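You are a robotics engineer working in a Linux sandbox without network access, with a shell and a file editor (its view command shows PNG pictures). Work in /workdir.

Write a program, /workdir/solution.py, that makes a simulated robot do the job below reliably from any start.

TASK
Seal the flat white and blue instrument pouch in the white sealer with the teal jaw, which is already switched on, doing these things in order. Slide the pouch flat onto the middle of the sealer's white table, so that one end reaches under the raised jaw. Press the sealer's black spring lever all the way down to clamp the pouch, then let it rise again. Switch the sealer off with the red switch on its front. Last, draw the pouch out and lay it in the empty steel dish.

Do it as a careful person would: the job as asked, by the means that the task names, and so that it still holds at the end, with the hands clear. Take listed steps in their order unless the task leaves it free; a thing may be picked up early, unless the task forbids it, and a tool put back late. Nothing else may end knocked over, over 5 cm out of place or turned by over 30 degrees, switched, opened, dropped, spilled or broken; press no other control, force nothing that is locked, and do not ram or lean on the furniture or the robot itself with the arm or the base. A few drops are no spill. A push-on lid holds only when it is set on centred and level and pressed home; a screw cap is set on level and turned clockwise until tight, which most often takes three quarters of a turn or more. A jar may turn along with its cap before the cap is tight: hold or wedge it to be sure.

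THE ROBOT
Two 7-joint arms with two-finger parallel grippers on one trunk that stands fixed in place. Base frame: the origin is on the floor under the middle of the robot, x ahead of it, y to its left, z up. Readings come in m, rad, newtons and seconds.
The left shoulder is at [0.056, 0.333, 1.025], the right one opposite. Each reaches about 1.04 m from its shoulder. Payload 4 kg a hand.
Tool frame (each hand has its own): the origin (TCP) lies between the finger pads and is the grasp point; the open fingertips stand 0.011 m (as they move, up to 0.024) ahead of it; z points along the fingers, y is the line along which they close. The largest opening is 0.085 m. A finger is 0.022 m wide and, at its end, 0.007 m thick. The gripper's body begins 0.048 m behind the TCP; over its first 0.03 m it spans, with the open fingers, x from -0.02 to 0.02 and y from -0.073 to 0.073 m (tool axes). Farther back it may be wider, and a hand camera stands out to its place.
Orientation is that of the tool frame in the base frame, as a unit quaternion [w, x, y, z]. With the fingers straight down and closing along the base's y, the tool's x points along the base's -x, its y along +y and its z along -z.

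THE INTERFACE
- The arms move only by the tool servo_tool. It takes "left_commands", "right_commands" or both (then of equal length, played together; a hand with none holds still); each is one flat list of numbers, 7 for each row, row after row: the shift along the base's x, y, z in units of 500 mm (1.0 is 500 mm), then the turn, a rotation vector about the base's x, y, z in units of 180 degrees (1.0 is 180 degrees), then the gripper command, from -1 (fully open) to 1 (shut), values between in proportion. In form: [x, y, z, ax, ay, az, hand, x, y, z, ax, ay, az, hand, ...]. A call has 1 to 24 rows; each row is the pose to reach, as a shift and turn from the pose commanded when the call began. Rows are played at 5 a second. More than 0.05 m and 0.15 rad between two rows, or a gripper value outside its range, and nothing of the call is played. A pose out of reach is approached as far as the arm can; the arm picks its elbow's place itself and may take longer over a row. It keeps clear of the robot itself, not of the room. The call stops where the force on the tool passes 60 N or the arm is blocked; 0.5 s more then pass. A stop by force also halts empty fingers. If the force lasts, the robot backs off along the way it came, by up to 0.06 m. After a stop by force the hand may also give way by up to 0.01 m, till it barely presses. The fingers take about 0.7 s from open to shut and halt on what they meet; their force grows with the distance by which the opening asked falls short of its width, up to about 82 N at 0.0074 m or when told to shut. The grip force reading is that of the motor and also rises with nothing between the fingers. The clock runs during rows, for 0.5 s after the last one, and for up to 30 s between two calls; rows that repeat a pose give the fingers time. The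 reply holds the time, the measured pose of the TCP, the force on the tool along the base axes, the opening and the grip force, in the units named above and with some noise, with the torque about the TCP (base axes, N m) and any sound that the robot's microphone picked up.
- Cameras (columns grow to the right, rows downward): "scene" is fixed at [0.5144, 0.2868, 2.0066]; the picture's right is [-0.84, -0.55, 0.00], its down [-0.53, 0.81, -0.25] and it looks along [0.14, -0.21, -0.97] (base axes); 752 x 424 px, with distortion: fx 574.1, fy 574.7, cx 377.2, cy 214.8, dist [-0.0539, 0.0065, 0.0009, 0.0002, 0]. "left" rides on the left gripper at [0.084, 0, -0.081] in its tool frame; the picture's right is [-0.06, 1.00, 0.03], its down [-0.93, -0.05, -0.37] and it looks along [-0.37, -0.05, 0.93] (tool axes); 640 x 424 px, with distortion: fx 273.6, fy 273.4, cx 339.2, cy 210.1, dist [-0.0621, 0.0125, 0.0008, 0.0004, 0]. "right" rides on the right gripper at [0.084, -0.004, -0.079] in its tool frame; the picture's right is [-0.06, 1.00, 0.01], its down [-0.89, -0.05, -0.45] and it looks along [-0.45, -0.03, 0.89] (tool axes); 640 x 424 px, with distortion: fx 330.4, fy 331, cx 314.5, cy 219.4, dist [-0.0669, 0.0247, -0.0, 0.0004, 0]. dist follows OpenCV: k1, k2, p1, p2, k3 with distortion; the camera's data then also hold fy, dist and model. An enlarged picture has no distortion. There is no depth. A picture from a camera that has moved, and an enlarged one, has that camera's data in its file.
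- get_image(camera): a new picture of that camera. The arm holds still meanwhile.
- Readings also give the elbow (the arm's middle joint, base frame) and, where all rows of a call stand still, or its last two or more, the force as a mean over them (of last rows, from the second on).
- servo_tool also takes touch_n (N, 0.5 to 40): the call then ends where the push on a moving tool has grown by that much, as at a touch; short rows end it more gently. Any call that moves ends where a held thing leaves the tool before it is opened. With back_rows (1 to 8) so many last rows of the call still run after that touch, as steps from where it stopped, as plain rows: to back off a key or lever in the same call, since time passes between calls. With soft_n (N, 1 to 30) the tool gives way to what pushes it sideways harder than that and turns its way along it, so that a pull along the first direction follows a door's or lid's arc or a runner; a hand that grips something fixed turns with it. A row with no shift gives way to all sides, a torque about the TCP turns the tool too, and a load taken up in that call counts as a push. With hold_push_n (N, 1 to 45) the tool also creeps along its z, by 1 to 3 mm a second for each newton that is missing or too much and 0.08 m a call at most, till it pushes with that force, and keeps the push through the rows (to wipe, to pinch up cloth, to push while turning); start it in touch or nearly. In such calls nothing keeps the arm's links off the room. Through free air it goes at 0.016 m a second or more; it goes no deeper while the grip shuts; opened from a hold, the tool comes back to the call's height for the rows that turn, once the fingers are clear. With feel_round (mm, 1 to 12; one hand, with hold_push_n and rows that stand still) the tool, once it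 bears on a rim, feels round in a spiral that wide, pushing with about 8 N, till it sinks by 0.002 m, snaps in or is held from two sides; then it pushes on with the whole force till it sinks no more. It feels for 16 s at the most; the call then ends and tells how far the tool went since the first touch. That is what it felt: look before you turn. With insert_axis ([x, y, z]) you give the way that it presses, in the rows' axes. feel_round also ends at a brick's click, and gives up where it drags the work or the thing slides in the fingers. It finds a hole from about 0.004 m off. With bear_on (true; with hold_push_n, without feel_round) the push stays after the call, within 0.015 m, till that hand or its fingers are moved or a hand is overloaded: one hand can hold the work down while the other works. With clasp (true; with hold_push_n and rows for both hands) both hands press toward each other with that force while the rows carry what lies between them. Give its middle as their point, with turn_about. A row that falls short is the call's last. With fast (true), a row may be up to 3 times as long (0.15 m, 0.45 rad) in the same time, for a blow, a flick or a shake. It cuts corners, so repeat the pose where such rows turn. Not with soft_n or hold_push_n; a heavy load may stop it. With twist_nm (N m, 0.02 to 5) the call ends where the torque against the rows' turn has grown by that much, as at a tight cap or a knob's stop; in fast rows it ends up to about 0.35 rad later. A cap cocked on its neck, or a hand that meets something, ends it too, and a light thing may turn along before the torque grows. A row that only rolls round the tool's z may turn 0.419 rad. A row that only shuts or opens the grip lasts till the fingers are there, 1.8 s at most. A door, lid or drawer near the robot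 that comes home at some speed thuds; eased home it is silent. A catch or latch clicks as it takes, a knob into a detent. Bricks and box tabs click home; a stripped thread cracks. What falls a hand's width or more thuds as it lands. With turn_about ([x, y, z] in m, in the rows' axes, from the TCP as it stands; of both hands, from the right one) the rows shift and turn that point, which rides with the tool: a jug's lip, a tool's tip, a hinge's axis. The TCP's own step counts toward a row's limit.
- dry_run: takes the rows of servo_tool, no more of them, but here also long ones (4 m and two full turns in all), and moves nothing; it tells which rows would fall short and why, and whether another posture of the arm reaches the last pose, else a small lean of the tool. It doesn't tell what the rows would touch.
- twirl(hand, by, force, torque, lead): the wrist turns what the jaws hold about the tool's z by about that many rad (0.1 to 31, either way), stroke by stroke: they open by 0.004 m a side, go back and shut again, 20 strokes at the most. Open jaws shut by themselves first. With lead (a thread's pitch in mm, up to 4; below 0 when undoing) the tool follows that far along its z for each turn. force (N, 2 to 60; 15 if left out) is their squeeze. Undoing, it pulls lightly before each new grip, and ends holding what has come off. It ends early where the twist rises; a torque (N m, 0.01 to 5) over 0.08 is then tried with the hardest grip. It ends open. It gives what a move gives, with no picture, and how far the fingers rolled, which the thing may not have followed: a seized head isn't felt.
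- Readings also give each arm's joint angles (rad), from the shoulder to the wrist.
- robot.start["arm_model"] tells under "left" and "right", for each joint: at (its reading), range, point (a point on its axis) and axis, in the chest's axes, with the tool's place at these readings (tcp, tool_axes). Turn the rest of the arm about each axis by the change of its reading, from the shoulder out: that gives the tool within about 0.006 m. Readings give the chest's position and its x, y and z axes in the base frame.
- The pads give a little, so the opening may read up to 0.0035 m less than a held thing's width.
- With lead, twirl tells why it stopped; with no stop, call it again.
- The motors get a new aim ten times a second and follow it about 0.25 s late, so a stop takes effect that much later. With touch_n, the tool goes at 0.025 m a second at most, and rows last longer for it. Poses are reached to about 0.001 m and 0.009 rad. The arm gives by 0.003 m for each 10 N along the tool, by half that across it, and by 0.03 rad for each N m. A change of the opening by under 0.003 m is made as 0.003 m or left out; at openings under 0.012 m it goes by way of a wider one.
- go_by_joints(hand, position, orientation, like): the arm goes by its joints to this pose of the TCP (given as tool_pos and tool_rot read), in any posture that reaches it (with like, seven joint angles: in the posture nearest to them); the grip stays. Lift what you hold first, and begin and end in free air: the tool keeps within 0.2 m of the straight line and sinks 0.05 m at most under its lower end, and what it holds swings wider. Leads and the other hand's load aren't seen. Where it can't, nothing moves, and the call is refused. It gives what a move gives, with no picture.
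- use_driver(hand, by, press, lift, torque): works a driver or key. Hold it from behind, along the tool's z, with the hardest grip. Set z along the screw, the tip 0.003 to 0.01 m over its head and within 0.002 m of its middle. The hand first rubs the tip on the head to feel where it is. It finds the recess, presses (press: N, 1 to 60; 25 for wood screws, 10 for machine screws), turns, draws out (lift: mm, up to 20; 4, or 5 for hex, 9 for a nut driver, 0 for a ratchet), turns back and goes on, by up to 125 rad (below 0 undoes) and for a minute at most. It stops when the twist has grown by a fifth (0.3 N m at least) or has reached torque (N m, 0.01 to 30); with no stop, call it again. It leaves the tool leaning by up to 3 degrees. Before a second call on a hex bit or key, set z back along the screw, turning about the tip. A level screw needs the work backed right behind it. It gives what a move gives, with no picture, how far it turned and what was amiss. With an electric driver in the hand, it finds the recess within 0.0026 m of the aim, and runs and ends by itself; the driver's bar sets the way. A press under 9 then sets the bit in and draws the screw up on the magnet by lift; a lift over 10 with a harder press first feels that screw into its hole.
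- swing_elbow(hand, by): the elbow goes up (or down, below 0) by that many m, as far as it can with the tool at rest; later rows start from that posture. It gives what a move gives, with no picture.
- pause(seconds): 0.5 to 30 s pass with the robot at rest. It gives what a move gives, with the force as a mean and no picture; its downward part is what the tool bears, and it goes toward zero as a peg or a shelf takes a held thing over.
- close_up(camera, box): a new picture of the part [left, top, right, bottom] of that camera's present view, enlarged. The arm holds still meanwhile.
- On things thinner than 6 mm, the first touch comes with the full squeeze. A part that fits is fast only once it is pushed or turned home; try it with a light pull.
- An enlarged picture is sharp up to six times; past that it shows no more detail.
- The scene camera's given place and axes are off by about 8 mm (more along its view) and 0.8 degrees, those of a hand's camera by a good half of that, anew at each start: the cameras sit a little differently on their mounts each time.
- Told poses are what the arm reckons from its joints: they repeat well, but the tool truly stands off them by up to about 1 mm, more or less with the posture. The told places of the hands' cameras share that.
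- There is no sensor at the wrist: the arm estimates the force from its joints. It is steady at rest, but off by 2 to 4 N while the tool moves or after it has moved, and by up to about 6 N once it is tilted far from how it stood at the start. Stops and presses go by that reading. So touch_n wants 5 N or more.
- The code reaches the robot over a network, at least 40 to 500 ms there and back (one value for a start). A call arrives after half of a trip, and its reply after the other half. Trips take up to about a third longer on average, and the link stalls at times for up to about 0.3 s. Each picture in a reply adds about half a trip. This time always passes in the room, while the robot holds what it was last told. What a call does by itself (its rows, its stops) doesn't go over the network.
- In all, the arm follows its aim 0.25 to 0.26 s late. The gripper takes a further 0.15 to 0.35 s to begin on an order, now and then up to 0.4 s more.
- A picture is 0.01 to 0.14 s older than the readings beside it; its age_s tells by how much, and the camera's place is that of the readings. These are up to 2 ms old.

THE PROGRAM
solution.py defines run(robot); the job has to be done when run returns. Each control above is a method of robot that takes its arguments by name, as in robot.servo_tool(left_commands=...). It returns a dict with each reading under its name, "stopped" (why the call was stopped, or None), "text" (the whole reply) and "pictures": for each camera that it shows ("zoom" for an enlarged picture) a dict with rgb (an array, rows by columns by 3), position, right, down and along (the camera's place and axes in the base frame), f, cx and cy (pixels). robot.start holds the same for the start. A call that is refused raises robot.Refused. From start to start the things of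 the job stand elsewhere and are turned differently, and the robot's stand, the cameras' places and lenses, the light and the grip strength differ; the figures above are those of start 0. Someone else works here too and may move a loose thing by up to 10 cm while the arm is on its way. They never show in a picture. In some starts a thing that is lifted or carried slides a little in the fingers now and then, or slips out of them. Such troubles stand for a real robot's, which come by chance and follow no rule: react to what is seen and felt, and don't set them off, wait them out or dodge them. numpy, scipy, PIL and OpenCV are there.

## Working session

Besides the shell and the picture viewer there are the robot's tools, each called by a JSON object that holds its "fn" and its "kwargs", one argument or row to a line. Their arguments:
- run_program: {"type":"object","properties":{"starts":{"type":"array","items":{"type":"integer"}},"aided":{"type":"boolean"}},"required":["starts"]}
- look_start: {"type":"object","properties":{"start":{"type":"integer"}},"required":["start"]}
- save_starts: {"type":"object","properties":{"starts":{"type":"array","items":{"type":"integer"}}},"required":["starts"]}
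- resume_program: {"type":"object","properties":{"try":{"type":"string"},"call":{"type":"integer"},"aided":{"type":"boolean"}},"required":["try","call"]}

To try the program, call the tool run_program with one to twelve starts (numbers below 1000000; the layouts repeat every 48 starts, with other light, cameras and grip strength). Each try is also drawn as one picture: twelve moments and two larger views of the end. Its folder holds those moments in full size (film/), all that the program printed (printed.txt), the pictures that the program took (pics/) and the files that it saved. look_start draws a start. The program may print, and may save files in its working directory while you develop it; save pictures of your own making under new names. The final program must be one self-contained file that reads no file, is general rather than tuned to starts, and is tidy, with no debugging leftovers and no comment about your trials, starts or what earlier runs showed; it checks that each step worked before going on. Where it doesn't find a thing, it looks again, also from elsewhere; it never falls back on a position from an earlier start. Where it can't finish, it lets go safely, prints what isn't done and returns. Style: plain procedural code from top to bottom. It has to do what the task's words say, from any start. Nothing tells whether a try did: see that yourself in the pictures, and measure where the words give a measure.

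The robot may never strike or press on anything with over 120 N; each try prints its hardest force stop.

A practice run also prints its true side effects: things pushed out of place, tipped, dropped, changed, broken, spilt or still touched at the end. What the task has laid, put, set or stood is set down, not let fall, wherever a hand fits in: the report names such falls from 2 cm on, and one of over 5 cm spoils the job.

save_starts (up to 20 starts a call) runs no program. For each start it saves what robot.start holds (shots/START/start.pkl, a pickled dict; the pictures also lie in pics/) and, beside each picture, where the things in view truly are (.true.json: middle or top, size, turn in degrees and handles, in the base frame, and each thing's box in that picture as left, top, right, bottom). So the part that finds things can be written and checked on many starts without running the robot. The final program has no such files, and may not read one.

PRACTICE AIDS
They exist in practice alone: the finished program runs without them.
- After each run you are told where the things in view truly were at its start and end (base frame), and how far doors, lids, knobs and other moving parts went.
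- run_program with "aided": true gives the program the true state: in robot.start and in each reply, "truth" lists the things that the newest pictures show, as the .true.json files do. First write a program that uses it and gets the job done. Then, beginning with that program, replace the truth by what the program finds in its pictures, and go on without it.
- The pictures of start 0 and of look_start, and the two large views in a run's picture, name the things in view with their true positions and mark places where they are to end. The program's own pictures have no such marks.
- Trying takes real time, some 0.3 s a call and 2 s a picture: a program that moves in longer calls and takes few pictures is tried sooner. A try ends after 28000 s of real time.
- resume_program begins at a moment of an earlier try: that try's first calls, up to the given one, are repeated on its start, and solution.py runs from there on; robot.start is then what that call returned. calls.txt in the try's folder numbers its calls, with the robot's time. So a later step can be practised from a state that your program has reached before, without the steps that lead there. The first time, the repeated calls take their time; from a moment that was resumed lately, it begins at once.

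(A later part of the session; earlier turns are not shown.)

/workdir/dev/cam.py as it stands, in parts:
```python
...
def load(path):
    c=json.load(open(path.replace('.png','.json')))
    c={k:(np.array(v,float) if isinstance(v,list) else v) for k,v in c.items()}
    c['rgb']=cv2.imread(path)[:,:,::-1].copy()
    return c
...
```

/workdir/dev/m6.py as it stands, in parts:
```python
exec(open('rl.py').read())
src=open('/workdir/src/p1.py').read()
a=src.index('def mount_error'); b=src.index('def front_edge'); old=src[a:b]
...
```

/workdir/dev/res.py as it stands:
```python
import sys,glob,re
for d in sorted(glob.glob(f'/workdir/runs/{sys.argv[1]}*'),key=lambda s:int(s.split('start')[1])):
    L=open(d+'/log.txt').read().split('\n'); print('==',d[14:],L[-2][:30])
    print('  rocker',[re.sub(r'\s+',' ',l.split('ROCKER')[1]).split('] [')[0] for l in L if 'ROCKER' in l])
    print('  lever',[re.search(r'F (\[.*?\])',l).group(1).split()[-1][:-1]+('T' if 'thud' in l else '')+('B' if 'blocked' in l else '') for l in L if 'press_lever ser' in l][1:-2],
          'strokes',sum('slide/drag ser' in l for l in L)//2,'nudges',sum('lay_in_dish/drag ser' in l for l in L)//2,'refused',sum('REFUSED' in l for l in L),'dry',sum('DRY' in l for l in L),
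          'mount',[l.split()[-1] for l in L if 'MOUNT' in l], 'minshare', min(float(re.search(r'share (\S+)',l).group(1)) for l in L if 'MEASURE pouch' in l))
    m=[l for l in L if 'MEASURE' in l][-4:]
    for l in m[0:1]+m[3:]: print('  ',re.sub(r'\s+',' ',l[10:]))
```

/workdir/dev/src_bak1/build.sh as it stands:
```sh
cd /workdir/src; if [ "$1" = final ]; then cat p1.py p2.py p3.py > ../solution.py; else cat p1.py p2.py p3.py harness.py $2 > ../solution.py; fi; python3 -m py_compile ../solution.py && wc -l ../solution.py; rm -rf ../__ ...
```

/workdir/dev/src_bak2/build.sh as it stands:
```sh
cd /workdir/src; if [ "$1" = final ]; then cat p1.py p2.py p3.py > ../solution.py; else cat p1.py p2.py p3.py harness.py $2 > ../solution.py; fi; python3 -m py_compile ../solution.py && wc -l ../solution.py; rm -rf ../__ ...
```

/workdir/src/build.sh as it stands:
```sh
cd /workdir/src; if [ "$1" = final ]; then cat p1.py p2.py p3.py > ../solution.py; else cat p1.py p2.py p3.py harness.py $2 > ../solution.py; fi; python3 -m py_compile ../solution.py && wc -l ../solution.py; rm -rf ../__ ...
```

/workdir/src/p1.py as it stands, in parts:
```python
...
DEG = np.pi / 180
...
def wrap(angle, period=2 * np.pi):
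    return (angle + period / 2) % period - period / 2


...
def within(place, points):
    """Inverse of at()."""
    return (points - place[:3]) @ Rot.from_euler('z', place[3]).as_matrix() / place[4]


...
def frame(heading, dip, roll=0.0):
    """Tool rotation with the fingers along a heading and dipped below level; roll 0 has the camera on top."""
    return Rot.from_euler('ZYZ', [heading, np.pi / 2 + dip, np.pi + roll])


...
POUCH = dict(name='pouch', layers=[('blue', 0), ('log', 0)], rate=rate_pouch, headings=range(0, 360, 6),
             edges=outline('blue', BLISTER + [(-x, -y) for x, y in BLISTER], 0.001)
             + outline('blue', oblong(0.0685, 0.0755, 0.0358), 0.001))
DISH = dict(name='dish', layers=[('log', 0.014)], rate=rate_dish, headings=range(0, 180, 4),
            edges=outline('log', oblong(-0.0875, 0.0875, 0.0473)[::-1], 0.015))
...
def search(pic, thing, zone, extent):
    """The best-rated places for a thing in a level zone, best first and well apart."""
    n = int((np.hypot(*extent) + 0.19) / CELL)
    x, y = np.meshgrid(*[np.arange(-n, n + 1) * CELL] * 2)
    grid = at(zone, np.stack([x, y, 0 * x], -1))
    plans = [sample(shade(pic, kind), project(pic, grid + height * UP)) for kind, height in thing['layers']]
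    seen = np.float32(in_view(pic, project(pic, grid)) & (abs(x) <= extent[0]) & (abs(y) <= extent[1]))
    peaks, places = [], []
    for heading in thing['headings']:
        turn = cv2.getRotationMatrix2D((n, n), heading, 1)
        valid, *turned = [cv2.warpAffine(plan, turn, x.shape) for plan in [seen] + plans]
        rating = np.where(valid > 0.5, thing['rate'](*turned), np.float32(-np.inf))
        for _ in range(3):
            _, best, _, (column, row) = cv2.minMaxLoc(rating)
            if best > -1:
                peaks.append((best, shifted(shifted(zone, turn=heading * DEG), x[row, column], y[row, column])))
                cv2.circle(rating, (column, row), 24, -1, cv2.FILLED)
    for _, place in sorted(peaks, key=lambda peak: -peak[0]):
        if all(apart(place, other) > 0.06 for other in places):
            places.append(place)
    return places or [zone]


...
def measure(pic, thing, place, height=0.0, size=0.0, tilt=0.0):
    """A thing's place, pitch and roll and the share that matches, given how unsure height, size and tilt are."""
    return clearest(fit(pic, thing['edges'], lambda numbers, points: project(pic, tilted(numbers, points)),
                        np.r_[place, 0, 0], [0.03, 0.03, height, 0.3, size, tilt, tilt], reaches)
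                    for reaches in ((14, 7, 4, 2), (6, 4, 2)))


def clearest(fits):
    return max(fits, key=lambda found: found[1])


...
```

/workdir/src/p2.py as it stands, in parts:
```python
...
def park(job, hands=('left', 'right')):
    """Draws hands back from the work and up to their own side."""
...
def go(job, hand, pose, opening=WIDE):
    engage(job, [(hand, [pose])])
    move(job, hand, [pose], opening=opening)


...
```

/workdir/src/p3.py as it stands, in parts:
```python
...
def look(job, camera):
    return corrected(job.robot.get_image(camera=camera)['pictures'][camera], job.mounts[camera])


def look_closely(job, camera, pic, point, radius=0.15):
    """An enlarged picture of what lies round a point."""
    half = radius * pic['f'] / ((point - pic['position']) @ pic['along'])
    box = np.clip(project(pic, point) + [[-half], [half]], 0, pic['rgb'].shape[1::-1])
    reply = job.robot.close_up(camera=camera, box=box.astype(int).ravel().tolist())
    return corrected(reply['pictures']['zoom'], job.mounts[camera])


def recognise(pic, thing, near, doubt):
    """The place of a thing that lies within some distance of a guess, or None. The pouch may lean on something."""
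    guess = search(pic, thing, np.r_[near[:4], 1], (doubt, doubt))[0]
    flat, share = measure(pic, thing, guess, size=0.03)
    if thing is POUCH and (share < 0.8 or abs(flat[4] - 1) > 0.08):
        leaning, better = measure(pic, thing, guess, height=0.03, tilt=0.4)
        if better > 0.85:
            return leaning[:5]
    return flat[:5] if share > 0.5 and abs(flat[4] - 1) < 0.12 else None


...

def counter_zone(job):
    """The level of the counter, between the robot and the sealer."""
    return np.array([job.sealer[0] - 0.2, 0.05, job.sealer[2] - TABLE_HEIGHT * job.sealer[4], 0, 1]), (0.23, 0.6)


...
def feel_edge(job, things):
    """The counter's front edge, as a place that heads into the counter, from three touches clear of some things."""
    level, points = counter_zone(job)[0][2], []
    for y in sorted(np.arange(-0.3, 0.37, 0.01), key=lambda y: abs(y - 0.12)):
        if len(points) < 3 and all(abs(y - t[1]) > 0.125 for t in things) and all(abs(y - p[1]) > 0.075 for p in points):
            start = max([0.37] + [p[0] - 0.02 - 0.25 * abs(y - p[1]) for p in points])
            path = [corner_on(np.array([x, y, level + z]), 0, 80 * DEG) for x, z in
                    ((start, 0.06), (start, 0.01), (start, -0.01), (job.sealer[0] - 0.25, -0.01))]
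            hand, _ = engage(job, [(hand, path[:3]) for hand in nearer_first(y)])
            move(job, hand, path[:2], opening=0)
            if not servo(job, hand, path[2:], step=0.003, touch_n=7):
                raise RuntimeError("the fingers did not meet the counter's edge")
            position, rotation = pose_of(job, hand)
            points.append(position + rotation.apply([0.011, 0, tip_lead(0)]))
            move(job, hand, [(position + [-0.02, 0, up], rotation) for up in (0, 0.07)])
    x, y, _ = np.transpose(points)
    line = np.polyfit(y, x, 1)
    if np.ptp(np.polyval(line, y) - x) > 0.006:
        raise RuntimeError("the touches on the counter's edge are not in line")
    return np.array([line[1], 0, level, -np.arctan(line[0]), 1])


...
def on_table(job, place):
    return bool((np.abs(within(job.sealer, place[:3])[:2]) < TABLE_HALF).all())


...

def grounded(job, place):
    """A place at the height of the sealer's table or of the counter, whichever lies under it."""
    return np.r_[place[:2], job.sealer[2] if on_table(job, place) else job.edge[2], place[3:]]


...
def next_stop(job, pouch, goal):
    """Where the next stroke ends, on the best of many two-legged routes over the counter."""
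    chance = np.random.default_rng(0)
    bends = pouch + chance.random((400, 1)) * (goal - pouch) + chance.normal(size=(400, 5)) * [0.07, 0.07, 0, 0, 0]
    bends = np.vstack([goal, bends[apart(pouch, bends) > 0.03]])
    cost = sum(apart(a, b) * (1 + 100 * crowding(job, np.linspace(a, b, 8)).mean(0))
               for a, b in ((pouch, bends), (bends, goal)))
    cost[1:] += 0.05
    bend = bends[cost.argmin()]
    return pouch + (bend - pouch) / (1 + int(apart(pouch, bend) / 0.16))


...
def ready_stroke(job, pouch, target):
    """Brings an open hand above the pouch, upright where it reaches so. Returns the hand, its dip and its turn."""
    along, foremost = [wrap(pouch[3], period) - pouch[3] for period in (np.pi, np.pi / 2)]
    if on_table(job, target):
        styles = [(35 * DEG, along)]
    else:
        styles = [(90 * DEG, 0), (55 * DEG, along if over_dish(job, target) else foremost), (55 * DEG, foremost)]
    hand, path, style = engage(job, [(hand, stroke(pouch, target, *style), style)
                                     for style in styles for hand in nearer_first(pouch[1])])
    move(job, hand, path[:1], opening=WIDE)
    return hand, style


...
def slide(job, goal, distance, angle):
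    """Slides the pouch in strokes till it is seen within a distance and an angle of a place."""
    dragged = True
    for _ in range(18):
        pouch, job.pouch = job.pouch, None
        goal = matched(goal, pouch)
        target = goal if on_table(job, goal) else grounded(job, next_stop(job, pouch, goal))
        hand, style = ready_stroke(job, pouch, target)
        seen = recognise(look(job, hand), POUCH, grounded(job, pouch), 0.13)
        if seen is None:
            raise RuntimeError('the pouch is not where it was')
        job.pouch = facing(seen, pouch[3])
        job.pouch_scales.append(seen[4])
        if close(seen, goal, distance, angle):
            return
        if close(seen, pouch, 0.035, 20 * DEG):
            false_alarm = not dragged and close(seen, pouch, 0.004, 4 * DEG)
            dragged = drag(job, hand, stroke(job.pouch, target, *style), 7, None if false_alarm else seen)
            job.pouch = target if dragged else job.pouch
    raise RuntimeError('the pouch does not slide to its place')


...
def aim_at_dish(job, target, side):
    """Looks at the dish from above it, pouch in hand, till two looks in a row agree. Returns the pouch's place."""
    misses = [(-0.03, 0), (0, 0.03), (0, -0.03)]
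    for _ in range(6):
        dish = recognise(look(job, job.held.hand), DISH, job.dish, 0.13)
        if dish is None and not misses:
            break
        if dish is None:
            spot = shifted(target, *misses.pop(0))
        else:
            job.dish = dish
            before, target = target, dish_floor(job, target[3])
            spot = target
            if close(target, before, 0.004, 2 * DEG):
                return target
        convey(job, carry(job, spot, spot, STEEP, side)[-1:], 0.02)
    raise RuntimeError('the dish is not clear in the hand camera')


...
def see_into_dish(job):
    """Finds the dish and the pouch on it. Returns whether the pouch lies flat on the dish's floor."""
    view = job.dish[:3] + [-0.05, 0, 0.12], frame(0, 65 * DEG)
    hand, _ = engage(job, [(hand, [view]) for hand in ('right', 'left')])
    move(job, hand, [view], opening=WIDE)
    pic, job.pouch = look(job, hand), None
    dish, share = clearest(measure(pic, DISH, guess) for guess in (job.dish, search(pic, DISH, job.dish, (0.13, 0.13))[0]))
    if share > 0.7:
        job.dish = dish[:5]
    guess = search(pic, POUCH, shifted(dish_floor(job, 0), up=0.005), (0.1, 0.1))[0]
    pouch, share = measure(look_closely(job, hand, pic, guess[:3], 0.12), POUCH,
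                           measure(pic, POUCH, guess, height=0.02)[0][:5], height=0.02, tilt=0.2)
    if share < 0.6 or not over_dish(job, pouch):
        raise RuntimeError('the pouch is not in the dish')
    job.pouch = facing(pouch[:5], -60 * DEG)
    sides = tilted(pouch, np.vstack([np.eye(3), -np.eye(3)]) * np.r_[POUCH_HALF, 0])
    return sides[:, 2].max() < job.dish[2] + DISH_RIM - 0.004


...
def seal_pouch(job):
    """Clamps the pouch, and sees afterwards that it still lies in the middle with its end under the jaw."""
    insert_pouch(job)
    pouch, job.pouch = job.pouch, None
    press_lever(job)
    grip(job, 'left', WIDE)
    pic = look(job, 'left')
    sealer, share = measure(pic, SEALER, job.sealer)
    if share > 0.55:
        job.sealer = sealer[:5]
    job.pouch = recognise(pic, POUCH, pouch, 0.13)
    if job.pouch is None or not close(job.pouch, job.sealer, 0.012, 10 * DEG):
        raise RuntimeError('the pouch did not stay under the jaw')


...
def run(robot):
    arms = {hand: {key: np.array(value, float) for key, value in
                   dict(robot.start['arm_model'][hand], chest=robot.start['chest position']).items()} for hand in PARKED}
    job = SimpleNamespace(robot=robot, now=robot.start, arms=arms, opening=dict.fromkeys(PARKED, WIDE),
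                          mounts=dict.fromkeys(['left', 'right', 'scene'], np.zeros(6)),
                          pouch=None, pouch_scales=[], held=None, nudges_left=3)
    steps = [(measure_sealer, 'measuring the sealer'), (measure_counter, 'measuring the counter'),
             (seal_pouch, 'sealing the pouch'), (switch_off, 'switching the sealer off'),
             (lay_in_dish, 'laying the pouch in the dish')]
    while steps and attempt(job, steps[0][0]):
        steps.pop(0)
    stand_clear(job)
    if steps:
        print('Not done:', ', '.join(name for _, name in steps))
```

```bash
cd /workdir; python3 - <<'E'
import re
p='src/p1.py'; s=open(p).read()
s=s.replace("    return places or [zone]\n","    return places\n"); open(p,'w').write(s)
p='src/p3.py'; s=open(p).read()
a=s.index('def recognise('); b=s.index('def counter_zone')
s=s[:a]+'''def candidates(job, pic, thing, zone, extent):
    """The likeliest places for a thing in a zone: none off the counter, and none on the sealer for the dish."""
    return [place for place in search(pic, thing, zone, extent)
            if (job.edge is None or within(job.edge, place[:3])[0] > 0)
            and not (thing is DISH and on_table(job, place))][:3]


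def recognise(job, pic, thing, near, doubt):
    """The place of a thing that lies within some distance of a guess, or None. The pouch may lean on something."""
    for guess in candidates(job, pic, thing, np.r_[near[:4], 1], (doubt, doubt)):
        flat, share = measure(pic, thing, guess, size=0.03)
        if thing is POUCH and (share < 0.8 or abs(flat[4] - 1) > 0.08):
            leaning, better = measure(pic, thing, guess, height=0.03, tilt=0.4)
            if better > 0.85:
                return leaning[:5]
        if share > 0.5 and abs(flat[4] - 1) < 0.12:
            return flat[:5]
    return None


def find(job, thing, zones):
    """Looks for a thing with the scene camera and, if that doesn't show it, with the hands from several sides."""
    park(job)
    for camera, y in [('scene', None), ('left', 0.25), ('right', -0.05), ('right', -0.3), ('scene', None)]:
        if camera != 'scene':
            go(job, camera, (np.array([0.46, y, 1.15]), frame(0, 45 * DEG)))
        pic = look(job, camera)
        for guess in [place for zone in zones for place in candidates(job, pic, thing, *zone)]:
            place = recognise(job, look_closely(job, camera, pic, guess[:3]), thing, guess, 0.02)
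            if place is not None:
                return place
    raise RuntimeError(f"the {thing['name']} was not found")


'''+s[b:]
s=s.replace("recognise(look(job, hand), POUCH","recognise(job, look(job, hand), POUCH").replace("recognise(look(job, job.held.hand)","recognise(job, look(job, job.held.hand)").replace("recognise(pic, POUCH, pouch, 0.13)","recognise(job, pic, POUCH, pouch, 0.13)")
s=s.replace("""    dish, share = clearest(measure(pic, DISH, guess) for guess in (job.dish, search(pic, DISH, job.dish, (0.13, 0.13))[0]))
""","""    guesses = [job.dish] + candidates(job, pic, DISH, job.dish, (0.13, 0.13))[:1]
    dish, share = clearest(measure(pic, DISH, guess) for guess in guesses)
""")
s=s.replace("pouch=None, pouch_scales","edge=None, pouch=None, pouch_scales")
s=s.replace("step=0.003, touch_n=7)","step=0.003, touch_n=9)")
s=s.replace('''def grounded(job''','''def cramped(job, place):
    """Whether a place is so far left of the sealer that the tall autoclave may be in an upright hand's way."""
    return bool((within(job.edge, place[:3]) - within(job.edge, job.sealer[:3]))[1] > 0.15)


def grounded(job''')
s=s.replace('''    chance = np.random.default_rng(0)
    bends''','''    if cramped(job, pouch) and not cramped(job, goal):
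        goal = np.r_[goal[:3], pouch[3:]]
    chance = np.random.default_rng(0)
    bends''')
s=s.replace('''"""Where the next stroke ends, on the best of many two-legged routes over the counter."""''','''"""Where the next stroke ends, on the best of many two-legged routes. Turns wait for room to make them."""''')
s=s.replace('''    """Brings an open hand above the pouch, upright where it reaches so. Returns the hand, its dip and its turn."""
    along, foremost = [wrap(pouch[3], period) - pouch[3] for period in (np.pi, np.pi / 2)]
    if on_table(job, target):
        styles = [(35 * DEG, along)]
''','''    """Brings an open hand above the pouch, upright where it can be. Returns the hand, its dip and its turn."""
    along, foremost, leftward = [aim + wrap(pouch[3] - aim, period) - pouch[3]
                                 for aim, period in np.radians([(0, 180), (0, 90), (50, 90)])]
    if on_table(job, target):
        styles = [(35 * DEG, along)]
    elif cramped(job, pouch):
        styles = [(45 * DEG, leftward), (35 * DEG, leftward), (45 * DEG, foremost)]
''')
open(p,'w').write(s)
E
grep -n "recognise(\|search(" src/p3.py; sh src/build.sh
```

```text
17:    return [place for place in search(pic, thing, zone, extent)
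22:def recognise(job, pic, thing, near, doubt):
43:            place = recognise(job, look_closely(job, camera, pic, guess[:3]), thing, guess, 0.02)
229:        seen = recognise(job, look(job, hand), POUCH, grounded(job, pouch), 0.13)
370:        dish = recognise(job, look(job, job.held.hand), DISH, job.dish, 0.13)
408:    guess = search(pic, POUCH, shifted(dish_floor(job, 0), up=0.005), (0.1, 0.1))[0]
486:    job.pouch = recognise(job, pic, POUCH, pouch, 0.13)
1106 ../solution.py
```

```bash
cd /workdir; ls -la src; cut -c1-200 src/xb.py; echo ----; cut -c1-200 src/x3.py 2>/dev/null | head -30; sed -n 70,78p runs/037_start8/calls.txt | cut -c1-150
```

```text
total 116
drwxr-xr-x 2 agent agent  4096 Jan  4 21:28 .
drwxr-xr-x 9 agent agent  4096 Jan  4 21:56 ..
-rw-r--r-- 1 agent agent   230 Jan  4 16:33 build.sh
-rw-r--r-- 1 agent agent  2140 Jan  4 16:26 collect.py
-rw-r--r-- 1 agent agent  3826 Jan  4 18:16 harness.py
-rw-r--r-- 1 agent agent 14218 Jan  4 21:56 p1.py
-rw-r--r-- 1 agent agent  7497 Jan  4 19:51 p2.py
-rw-r--r-- 1 agent agent 28488 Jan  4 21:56 p3.py
-rw-r--r-- 1 agent agent 18698 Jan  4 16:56 p3_old.py
-rw-r--r-- 1 agent agent  3801 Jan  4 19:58 x1.py
-rw-r--r-- 1 agent agent  4895 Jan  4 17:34 x2.py
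-rw-r--r-- 1 agent agent   780 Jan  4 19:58 x3.py
-rw-r--r-- 1 agent agent   569 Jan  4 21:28 x4.py
-rw-r--r-- 1 agent agent  3021 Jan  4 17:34 xb.py

def mkjob(robot, s=0):
    import pickle
    now = robot.pause(seconds=0.5)
    st = {'arm_model': {'left': {'at': [-0.92118, 0.37856, -1.67395, 1.35769, 0.38781, 1.80589, 2.47627], 'range': [[-3.05433, 3.05433], [-2.19911, 2.19911], [-3.05433, 3.05433], [0.03491, 2.53073], [
    job = SimpleNamespace(robot=robot, now=now, opening={h: (now[h + '_opening'] if now[h + '_opening'] > .003 else 0) for h in PARKED},
                          mounts=dict.fromkeys(['left', 'right', 'scene'], np.zeros(6)), pouch=None, holder=None)
    job.opening = {h: min(v, WIDE) for h, v in job.opening.items()}
    if 'arm_model' in st:
        job.arms = {hand: {key: np.array(value, float) for key, value in dict(st['arm_model'][hand], chest=st['chest position']).items()} for hand in PARKED}
    robot.get_image(camera='scene')
    t = _TR['sealer table']; job.sealer = np.array(t['top'] + [(t['yaw'] + 90) * DEG, 1])
    return job
def tp(z, h=0):
    t = _TR['instrument pouch']; return facing(np.array(t['centre'][:2] + [z, (t['yaw'] + 90) * DEG, 1]), h)
def td(h=0):
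    t = _TR['instrument dish']; return facing(np.array(t['centre'][:2] + [t['foot_top_z'][0], t['yaw'] * DEG, 1]), h)
def state(job, h, tag, hd):
    t = _TR['instrument pouch']; D = td(hd); c = within(D, np.array(t['centre'])); p, R = pose_of(job, h)
    print(tag, 'centre', (c * 1000).round(), 'tilt', t['tilt'], 'far %.0f' % (1000 * (c[0] + .085 * np.cos(t['tilt'] * DEG) - .0045 * np.sin(t['tilt'] * DEG))), 'foot %.0f' % (1000 * (t['foot_top_z'][
----

def _run(robot):
    job = mkjob(robot)
    rng = np.random.default_rng(1)
    for hand in ('left', 'right'):
        arm = job.arms[hand]
        for i in range(16):
            ready = PARKED[hand], frame(rng.uniform(-3, 3), 90 * DEG)
            q0 = np.array(job.now[hand + '_joint angles'])
            seeds = rng.uniform(*arm['range'].T, (300, 7)) * [0.5, 0.5, 0.5, 1, 1, 1, 1]
            J = wrap(solve(arm, seeds, ready, 30)[0]); r = ease(arm, J, [ready, ready])
            P = [q for q, e in zip(J, r) if abs(q[4] - q0[4]) > 2 and e > 0.1]
            if not P: continue
            q = P[rng.integers(len(P))]; n = robot.n
            print('ok ' if change_posture(job, hand, ready, q) else 'NO ', robot.n - n, *q0.round(1), '->', *q.round(1))
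            park(job)
70 167.8 s servo_tool
71 168.1 s get_image
72 169.3 s servo_tool
73 169.6 s dry_run
74 171.3 s servo_tool
75 171.6 s get_image
76 172.6 s dry_run
77 174.0 s servo_tool
78 175.5 s servo_tool
```

```bash
cd /workdir; cat > dev/mkres.py <<'E'
import pickle,sys
st=pickle.load(open(f'/workdir/shots/{sys.argv[1]}/start.pkl','rb'))
open('/workdir/src/x5.py','w').write('''
_run0 = _run
def _run(robot):
    robot.start = dict(robot.pause(seconds=0.5), **%r)
    _run0(robot)
'''%{k:st[k] for k in ('arm_model','chest position')})
E
python3 dev/mkres.py 8; sh src/build.sh dev x5.py
```

```text
1111 ../solution.py
```

{"fn": "resume_program", "kwargs": {
  "try": "037_start8",
  "call": 75,
  "aided": true
}}

```text
start 8: the program ran to its end; ended at 602 s after 204 calls; force stops 0; side effects: none; picture: runs/038_start8/film.png
truly, at the start (base frame, m): instrument pouch middle [0.682, 0.311, 0.862], turned 23.0 degrees; sealer table top [0.886, 0.089, 0.907], turned -97.0 degrees; sealer lever middle [0.947, 0.081, 0.982], turned to -0.0 degrees (shut 0.0, open 28.0); pouch sealer power switch middle [0.77, 0.027, 0.886], turned to 12.0 degrees (shut -12.0, open 12.0); instrument dish middle [0.654, -0.303, 0.865], turned 148.0 degrees; autoclave power switch middle [0.694, 0.509, 1.027], turned to -12.0 degrees (shut -12.0, open 12.0); autoclave start button middle [0.688, 0.459, 1.027], slid to -0.0 (shut 0.0, open 0.003)
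truly, at the end (base frame, m): instrument pouch middle [0.656, -0.303, 0.866], turned 58.0 degrees; sealer table top [0.886, 0.089, 0.907], turned -97.0 degrees; sealer lever middle [0.947, 0.081, 0.982], turned to -0.0 degrees (shut 0.0, open 28.0); pouch sealer power switch middle [0.77, 0.027, 0.885], turned to -12.0 degrees (shut -12.0, open 12.0); instrument dish middle [0.654, -0.303, 0.865], turned 148.0 degrees; sponge middle [0.635, -0.431, 0.874]
truly, parts that move: sealer lever turns from 0 (shut) to 28 (open) degrees: -0 at the start, -0 to 20.5 on the way, -0 at the end; pouch sealer power switch turns from -12 (shut) to 12 (open) degrees: 12 at the start, -12 to 12 on the way, -12 at the end; autoclave power switch turns from -12 (shut) to 12 (open) degrees: -12 at the start, -12 to -12 on the way, -12 at the end; autoclave start button slides from 0 (shut) to 3 (open) mm: -0 at the start, -0 to -0 on the way, -0 at the end; cleaning drawer slides from 0 (shut) to 450 (open) mm: 0 at the start, 0 to 0 on the way, 0 at the end; autoclave vent valve turns from 0 (shut) to 90 (open) degrees: 0 at the start, 0 to 0 on the way, 0 at the end; ultrasonic bath lid turns from 0 (shut) to 100 (open) degrees: -0 at the start, -0 to -0 on the way, -0 at the end; glove drawer slides from 0 (shut) to 450 (open) mm: 0 at the start, 0 to 0 on the way, 0 at the end
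```

```bash
cd /workdir; cat dev/lev.sh; sh dev/lev.sh 038_start8; python3 dev/res.py 038; cat runs/038_start8/printed.txt; grep -n "slide" runs/038_start8/log.txt | cut -c1-200 | head -24
```

```text
for r in $*; do echo == $r; grep -h -A2 "press_lever.* ser" /workdir/runs/$r/log.txt | grep -v TRUE | sed -E 's/ [a-z_\/]* ser l//; s/ q \[[^]]*\]//; s/ o 0.0 [0-9.]+//; s/\(left hand\).*blocked.*/BLOCKED/' | tr -d '\n' | sed -E 's/ +/ /g; s/(LEVER [-0-9]+\.[0-9]( ANGLE [-0-9]+\.[0-9])?)/\1\n/g' | head -14; done
== 038_start8
130 441.6 [0.9421, 0.0821, 1.0591] F [5.8, -2.0, -2.0] LEVER -0.0
131 444.6 [0.9109, 0.0856, 1.0248] F [11.3, -2.8, 7.9] LEVER 11.6 ANGLE 11.3
132 449.9 [0.9055, 0.0858, 1.0036] F [11.2, -0.8, 10.3] thud stopped in row 20 BLOCKED LEVER 20.5 ANGLE 20.3
133 453.4 [0.9373, 0.0827, 1.0426] F [3.0, -3.5, -0.3] LEVER -0.0
134 456.5 [0.716, 0.1092, 0.9864] F [4.2, -0.3, -0.8] LEVER -0.0
135 458.7 [0.716, 0.1092, 0.9865] F [4.2, -0.2, -0.9] o 0.0853 0.1 == 038_start8 cpu 22.217346015
  rocker [' [0.0002 0.0365] 12.0 [0.771, 0.026, 0.885]', ' [-0.0001 0.025 ] -12.0 [0.771, 0.026, 0.885]']
  lever ['7.9', '10.3TB'] strokes 10 nudges 0 refused 0 dry 0 mount ['1.00', '1.00'] minshare 0.47
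    dish [ 0.6537 -0.3017 0.8576] hd 148.3 sc 1.000 tilt 0.0 0.0 share 0.94 err [-0.3 1.3 0.6] 0.3
    pouch [ 0.6567 -0.3024 0.8639] hd 148.4 sc 0.996 tilt -2.1 -0.2 share 1.00 err [0.7 0.6 2.9] 0.4
59:47 seal_pouch/insert_pouch/bring_to_edge/slide/ready_stroke ser l 263.7 [0.577, 0.3856, 0.9699] F [2.5, -1.2, -0.1] o 0.0853 0.1 q [0.9, 0.4, 1.0, 2.2, 0.4, 0.0, -0.9]  
60:48 seal_pouch/insert_pouch/bring_to_edge/slide/look get_image left P [0.652, 0.407, 0.862] 114.0 0 [0.857, 0.866] D [0.654, -0.303, 0.865] 148.0
62:49 seal_pouch/insert_pouch/bring_to_edge/slide/drag/touch ser l 270.2 [0.6674, 0.4128, 0.8983] F [0.3, -1.0, -0.8] o 0.0332 0.1 q [0.5, 0.7, 0.7, 2.0, 0.4, -0.1, -0.9]  
63:50 seal_pouch/insert_pouch/bring_to_edge/slide/drag/touch ser l 272.4 [0.668, 0.413, 0.8871] F [2.8, -0.5, -1.1] o 0.0332 0.2 q [0.5, 0.7, 0.7, 2.0, 0.4, -0.2, -0.9]  stopped in row 7 (left hand): 
64:51 seal_pouch/insert_pouch/bring_to_edge/slide/drag/look get_image left P [0.652, 0.407, 0.862] 114.0 0 [0.857, 0.866] D [0.654, -0.303, 0.865] 148.0
66:52 seal_pouch/insert_pouch/bring_to_edge/slide/drag ser l 278.1 [0.6446, 0.3026, 0.8828] F [2.9, 1.2, 5.8] o 0.0332 1.0 q [0.9, 0.7, 0.8, 2.0, 0.2, -0.1, -1.0]  
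68:53 seal_pouch/insert_pouch/bring_to_edge/slide/drag ser l 279.1 [0.6429, 0.2941, 0.8832] F [2.3, -0.2, 3.3] o 0.0332 0.1 q [0.9, 0.7, 0.8, 2.0, 0.2, -0.0, -1.0]  
70:54 seal_pouch/insert_pouch/bring_to_edge/slide/drag ser l 280.1 [0.6429, 0.2938, 0.9038] F [4.7, -0.4, 0.2] o 0.0332 0.1 q [0.9, 0.7, 0.8, 2.0, 0.2, 0.0, -1.0]  
71:56 seal_pouch/insert_pouch/bring_to_edge/slide/ready_stroke ser l 282.3 [0.5674, 0.2633, 0.9689] F [3.6, -0.6, 0.3] o 0.0853 0.2 q [1.3, 0.5, 1.2, 2.1, 0.2, 0.2, -1.0]  
72:57 seal_pouch/insert_pouch/bring_to_edge/slide/look get_image left P [0.627, 0.287, 0.862] 114.0 0 [0.857, 0.866] D [0.654, -0.303, 0.865] 148.0
74:58 seal_pouch/insert_pouch/bring_to_edge/slide/drag/touch ser l 288.3 [0.643, 0.2937, 0.8992] F [2.8, 1.7, 0.1] o 0.0328 0.0 q [0.9, 0.7, 0.9, 2.0, 0.2, 0.0, -1.0]  
75:59 seal_pouch/insert_pouch/bring_to_edge/slide/drag/touch ser l 291.0 [0.6432, 0.2935, 0.883] F [4.1, -0.1, 1.2] o 0.0328 0.2 q [0.9, 0.7, 0.8, 2.0, 0.2, -0.0, -1.0]  stopped in row 10 (left hand):
76:60 seal_pouch/insert_pouch/bring_to_edge/slide/drag/look get_image left P [0.627, 0.287, 0.862] 114.0 0 [0.857, 0.866] D [0.654, -0.303, 0.865] 148.0
78:61 seal_pouch/insert_pouch/bring_to_edge/slide/drag ser l 296.7 [0.6364, 0.1816, 0.8826] F [3.0, 5.1, 7.6] o 0.0328 0.5 q [1.1, 0.8, 0.9, 1.9, 0.1, 0.2, -1.1]  
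80:62 seal_pouch/insert_pouch/bring_to_edge/slide/drag ser l 297.7 [0.635, 0.1736, 0.8827] F [3.1, 3.7, 7.2] o 0.0328 0.3 q [1.2, 0.8, 0.9, 1.8, 0.1, 0.2, -1.1]  
82:63 seal_pouch/insert_pouch/bring_to_edge/slide/drag ser l 298.7 [0.6338, 0.1711, 0.9012] F [3.1, 0.1, -2.4] o 0.0328 0.1 q [1.2, 0.8, 0.9, 1.8, 0.1, 0.3, -1.1]  
84:65 seal_pouch/insert_pouch/bring_to_edge/slide/ready_stroke ser l 302.6 [0.618, 0.1703, 0.9541] F [4.5, -0.7, -2.3] o 0.0853 0.2 q [0.2, 0.7, -0.2, 1.1, 0.1, 1.3, 0.8]  
85:66 seal_pouch/insert_pouch/bring_to_edge/slide/look get_image left P [0.618, 0.167, 0.862] 114.0 0 [0.857, 0.866] D [0.654, -0.303, 0.865] 148.0
87:67 seal_pouch/insert_pouch/bring_to_edge/slide/drag/touch ser l 306.6 [0.6179, 0.1671, 0.8974] F [1.7, 0.4, 1.2] o 0.0332 0.0 q [0.2, 0.8, -0.2, 1.2, 0.1, 1.2, 0.8]  
88:68 seal_pouch/insert_pouch/bring_to_edge/slide/drag/touch ser l 309.2 [0.6186, 0.1669, 0.8838] F [3.4, 0.4, 2.2] o 0.0332 0.4 q [0.2, 0.8, -0.2, 1.2, 0.1, 1.2, 0.8]  stopped in row 9 (left hand): t
90:69 seal_pouch/insert_pouch/bring_to_edge/slide/drag/look get_image left P [0.619, 0.167, 0.862] 114.0 0 [0.857, 0.866] D [0.654, -0.303, 0.865] 148.0
92:70 seal_pouch/insert_pouch/bring_to_edge/slide/drag ser l 314.3 [0.6138, 0.1057, 0.8843] F [0.3, 3.7, 9.6] o 0.034 2.2 q [0.4, 0.8, -0.1, 1.1, 0.1, 1.2, 0.2]  
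94:71 seal_pouch/insert_pouch/bring_to_edge/slide/drag ser l 315.5 [0.6139, 0.1045, 0.9022] F [2.9, -0.5, 0.8] o 0.0332 0.0 q [0.4, 0.8, -0.1, 1.1, 0.1, 1.2, 0.2]  
96:73 seal_pouch/insert_pouch/bring_to_edge/slide/ready_stroke ser l 317.5 [0.614, 0.1093, 0.9544] F [2.7, 1.4, 0.9] o 0.0853 0.0 q [0.3, 0.8, -0.1, 1.0, 0.0, 1.4, 0.2]  
```

```bash
cd /workdir; for r in runs/03[2-8]*; do echo -n "$r: "; grep -h -A2 "press_lever ser" $r/log.txt | python3 -c "
import sys,re
out=[]
for l in sys.stdin:
    if 'press_lever' in l: out.append(re.search(r'F \[.*, (.*?)\]',l.split(' o ')[0]).group(1)+('T' if 'thud' in l else '')+('B' if 'blocked' in l else ''))
    elif 'LEVER' in l: out[-1]+='@'+l.split()[-1]
print(*out[1:-2])"; done; grep -n "^132 " runs/038_start8/log.txt
```

```text
runs/032_start13: 
runs/033_start10: 6.9@13.3 20.0T@27.4 4.5@-0.0
runs/033_start13: 11.3@7.9 19.5TB@16.7 4.3@-0.0
runs/033_start15: 8.9@9.7 13.8TB@18.6 2.7@-0.0
runs/033_start16: 5.9@14.8 23.0T@27.4
runs/033_start21: 13.0@8.9 17.1TB@18.3
runs/033_start7: 7.2@12.7 24.2T@27.4 3.7@0.8
runs/034_start17: 12.2@10.0 16.6TB@18.9 3.6@-0.0
runs/034_start18: 7.5@10.6 11.7TB@19.3
runs/034_start19: 3.0@14.2 10.1T@27.4
runs/034_start22: 7.2@12.3 19.7T@27.4 6.0@0.1
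runs/034_start23: 11.9@8.8 16.4TB@17.8
runs/034_start24: 14.6@8.6 22.7TB@15.8 6.6@-0.0
runs/035_start25: 13.8@8.1 18.4TB@17.5 4.4@-0.0
runs/035_start26: 9.7@11.0 32.2T@27.5 9.9@1.7
runs/035_start27: 6.8@12.1 19.5T@27.4 2.1@0.5
runs/035_start28: 10.7@11.2 14.3TB@20.6
runs/035_start29: 7.5@14.5 21.8T@27.4
runs/035_start30: 1.8@14.6 12.3T@27.4
runs/035_start32: 11.2@11.0 14.2TB@20.9
runs/035_start33: 11.4@9.7 16.2TB@19.0
runs/035_start34: 9.2@13.8 25.2T@27.4 4.4@1.9
runs/035_start35: 11.6@9.2 19.6TB@16.9 6.8@-0.0
runs/036_start26: 10.1@10.9 31.6T@27.4 7.4@1.4
runs/036_start28: 10.7@10.7 15.0TB@20.5
runs/036_start32: 9.2@11.0 12.8TB@20.4
runs/036_start35: 12.3@8.9 19.9TB@16.9 4.8@-0.0
runs/037_start0: 5.9@13.7 18.7T@27.4
runs/037_start1: 4.2@13.0 21.9T@27.4
runs/037_start2: 5.3@14.2 17.5@27.0 24.7@27.3
runs/037_start3: 7.0@9.1 13.2TB@19.5
runs/037_start4: 12.5@10.0 15.8TB@19.7
runs/037_start5: 13.3@9.2 19.6TB@18.5 1.2@-0.0
runs/037_start6: 5.9@14.0 21.6T@27.4
runs/037_start8: 
runs/038_start8: 7.9@11.6 10.3TB@20.5
184:132 seal_pouch/press_lever ser l 449.9 [0.9055, 0.0858, 1.0036] F [11.2, -0.8, 10.3] o 0.0 58.2 q [0.5, 0.9, 0.4, 1.2, 0.3, -0.0, -0.7] thud stopped in row 20 (left hand): the arm was blocked; the commanded pose is now the measured one
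```

```bash
cd /workdir; grep -h "press_lever ser" runs/03[3-8]*/log.txt | grep -o "stopped in row [0-9]*" | sort | uniq -c; cut -c1-220 src/x1.py | grep -v arm_model | tail -22; ls runs | grep -E "^02[5-9]|^03[0-2]"; for r in runs/02[6-9]_start13 runs/03[0-2]_start13; do echo == $r; head -20 $r/printed.txt | cut -c1-200; done
```

```text
     19 stopped in row 20
    t = _TR['instrument pouch']; return facing(np.array(t['centre'][:2] + [z, (t['yaw'] + 90) * DEG, 1]), h)
def td(h=0):
    t = _TR['instrument dish']; return facing(np.array(t['centre'][:2] + [t['foot_top_z'][0], t['yaw'] * DEG, 1]), h)
def state(job, h, tag, hd):
    t = _TR['instrument pouch']; D = td(hd); c = within(D, np.array(t['centre'])); p, R = pose_of(job, h)
    print(tag, 'centre', (c * 1000).round(), 'tilt', t['tilt'], 'far %.0f' % (1000 * (c[0] + .085 * np.cos(t['tilt'] * DEG) - .0045 * np.sin(t['tilt'] * DEG))), 'foot %.0f' % (1000 * (t['foot_top_z'][0] - D[2])), 'dish',

def _run(robot):
    job = mkjob(robot)
    rng = np.random.default_rng(1)
    for hand in ('left', 'right'):
        arm = job.arms[hand]
        for i in range(16):
            ready = PARKED[hand], frame(rng.uniform(-3, 3), 90 * DEG)
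            q0 = np.array(job.now[hand + '_joint angles'])
            seeds = rng.uniform(*arm['range'].T, (300, 7)) * [0.5, 0.5, 0.5, 1, 1, 1, 1]
            J = wrap(solve(arm, seeds, ready, 30)[0]); r = ease(arm, J, [ready, ready])
            P = [q for q, e in zip(J, r) if abs(q[4] - q0[4]) > 2 and e > 0.1]
            if not P: continue
            q = P[rng.integers(len(P))]; n = robot.n
            print('ok ' if change_posture(job, hand, ready, q) else 'NO ', robot.n - n, *q0.round(1), '->', *q.round(1))
            park(job)
025_start21
026_start21
027_start21
028_start0
028_start11
028_start12
028_start13
028_start14
028_start20
029_start13
030_start13
031_start13
032_start13
== runs/028_start13
seal_pouch: the lever did not come to its stop
seal_pouch: the lever did not come to its stop
seal_pouch: the lever did not come to its stop
seal_pouch: the lever did not come to its stop
seal_pouch: no arm reaches there
seal_pouch: no arm reaches there
Not done: sealing the pouch, switching the sealer off, laying the pouch in the dish
== runs/029_start13
spot [0.29 0.41 1.15]
ok  0.4 -0.2 0.6 1.7 0.1 1.6 0.1 -> 1.1 -0.4 0.9 1.7 0.3 1.7 -0.3
ok  1.0 -0.4 0.8 1.7 0.3 1.7 -0.2 -> 0.9 -0.4 0.8 1.7 0.3 1.7 2.0
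ok  0.9 -0.4 0.8 1.7 0.3 1.7 2.0 -> 0.6 -0.3 0.7 1.7 0.2 1.7 -2.6
ok  0.5 -0.2 0.6 1.7 0.1 1.7 -2.6 -> -0.1 -0.2 0.2 1.7 0.0 1.6 0.7
ok  -0.0 -0.2 0.2 1.7 0.0 1.6 0.7 -> -0.1 -0.2 0.2 1.7 0.0 1.6 -1.7
ok  -0.2 -0.2 0.1 1.7 0.0 1.6 -1.7 -> -1.1 -0.2 -0.6 1.7 -0.1 1.6 0.2
ok  -1.0 -0.2 -0.5 1.7 -0.1 1.6 0.2 -> 0.6 -0.3 0.7 1.7 0.2 1.7 2.9
ok  0.6 -0.3 0.7 1.7 0.2 1.7 2.9 -> 1.0 -0.4 0.8 1.7 0.3 1.7 -0.4
ok  0.9 -0.3 0.8 1.7 0.2 1.7 -0.3 -> -1.1 -0.2 -0.6 1.7 -0.1 1.6 1.6
ok  -1.0 -0.2 -0.5 1.7 -0.1 1.6 1.5 -> 1.0 -0.4 0.8 1.7 0.3 1.7 1.1
ok  1.0 -0.4 0.8 1.7 0.3 1.7 1.1 -> 1.0 -0.4 0.8 1.7 0.3 1.7 0.2
ok  1.0 -0.4 0.8 1.7 0.3 1.7 0.2 -> -0.1 -0.2 0.2 1.7 0.0 1.6 0.9
ok  -0.1 -0.2 0.2 1.7 0.0 1.6 0.9 -> -1.1 -0.2 -0.6 1.7 -0.1 1.6 2.3
ok  -1.1 -0.2 -0.6 1.7 -0.1 1.6 2.3 -> -0.0 -0.2 0.2 1.7 0.0 1.6 -1.2
spot [0.4  0.3  1.15]
ok  0.1 0.1 -0.0 1.5 0.0 1.6 -1.6 -> 1.0 0.1 1.0 1.5 -0.1 1.6 1.3
ok  0.9 0.1 0.9 1.5 -0.1 1.6 1.3 -> 1.3 0.2 1.5 1.5 -0.2 1.6 -2.7
ok  1.3 0.2 1.5 1.5 -0.2 1.6 -2.7 -> 1.3 0.2 1.5 1.5 -0.2 1.6 -2.6
ok  1.3 0.2 1.5 1.5 -0.2 1.6 -2.6 -> 1.1 0.1 1.1 1.5 -0.1 1.6 -0.2
== runs/030_start13
[0.872, 0.232, 0.904]
[0.868, 0.231, 0.904]
== runs/031_start13
ok  1 0.8 -0.4 0.7 1.7 -2.9 -1.6 3.0 -> 1.1 -0.4 0.9 1.7 0.3 1.7 -0.3
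ok  1 1.0 -0.4 0.8 1.7 0.3 1.7 -0.2 -> -1.9 -0.4 -0.9 1.7 2.8 -1.8 0.7
ok  1 -1.8 -0.4 -0.9 1.7 2.8 -1.7 0.6 -> 1.0 -0.4 0.9 1.7 0.3 1.7 -1.7
== runs/032_start13
ok  2 0.8 -0.4 0.7 1.7 -2.9 -1.6 3.0 -> 1.0 -0.4 0.9 1.7 0.3 1.7 -0.2
ok  2 1.0 -0.4 0.8 1.7 0.3 1.7 -0.2 -> 1.2 -0.5 0.9 1.7 -2.8 -1.8 -1.9
ok  2 1.1 -0.4 0.9 1.7 -2.8 -1.7 -1.8 -> -0.1 -0.2 0.2 1.7 0.0 1.6 2.0
ok  2 -0.1 -0.2 0.2 1.7 0.0 1.6 2.0 -> 0.9 -0.3 0.8 1.7 -2.9 -1.7 -2.9
ok  2 0.8 -0.3 0.8 1.7 -2.9 -1.7 -2.9 -> -0.7 -0.2 -0.3 1.7 -0.0 1.6 -0.5
ok  2 -0.7 -0.2 -0.2 1.7 -0.0 1.6 -0.5 -> -2.2 -0.7 -0.8 1.7 2.6 -1.9 -2.1
ok  2 -2.2 -0.6 -0.8 1.7 2.7 -1.9 -2.1 -> 1.0 -0.4 0.8 1.7 -2.9 -1.7 2.3
ok  2 1.0 -0.4 0.8 1.7 -2.9 -1.7 2.3 -> 1.3 0.5 2.3 1.7 2.8 -1.8 2.6
NO  0 1.3 0.5 2.3 1.7 2.8 -1.8 2.6 -> -1.8 -0.4 -0.9 1.7 -0.3 1.7 -2.8
ok  2 1.3 0.5 2.3 1.7 2.8 -1.8 2.6 -> -0.1 -0.2 0.2 1.7 0.0 1.6 1.0
ok  2 -0.1 -0.2 0.2 1.7 0.0 1.6 1.0 -> 0.6 -0.3 0.7 1.7 -3.0 -1.7 -0.7
ok  2 0.6 -0.3 0.7 1.7 -3.0 -1.7 -0.7 -> -0.1 -0.2 0.2 1.7 0.0 1.6 -1.1
ok  2 -0.1 -0.2 0.2 1.7 0.0 1.6 -1.1 -> 1.0 -0.4 0.9 1.7 -2.8 -1.7 2.1
ok  2 1.1 -0.4 0.9 1.7 -2.8 -1.7 2.1 -> -2.0 0.4 -2.2 1.7 0.3 1.7 -0.1
ok  2 -1.9 0.4 -2.1 1.7 0.3 1.7 -0.1 -> 0.7 -0.3 0.7 1.7 -3.0 -1.7 1.0
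ok  2 0.6 -0.3 0.7 1.7 -3.0 -1.7 1.0 -> 0.4 -0.2 0.6 1.7 0.1 1.6 2.5
ok  1 -0.1 0.0 -0.1 1.6 -0.0 1.6 0.0 -> -1.2 0.4 -1.7 1.6 -2.8 -1.6 2.7
ok  2 -1.2 0.4 -1.7 1.6 -2.7 -1.6 2.6 -> 1.5 0.2 1.8 1.6 3.0 -1.6 -0.6
ok  2 1.5 0.2 1.8 1.6 2.9 -1.6 -0.5 -> 0.6 -0.0 0.6 1.6 0.0 1.6 -2.7
ok  2 0.8 -0.0 0.8 1.6 0.0 1.6 -2.7 -> -1.9 -0.2 -1.6 1.5 3.0 -1.6 -2.1
```

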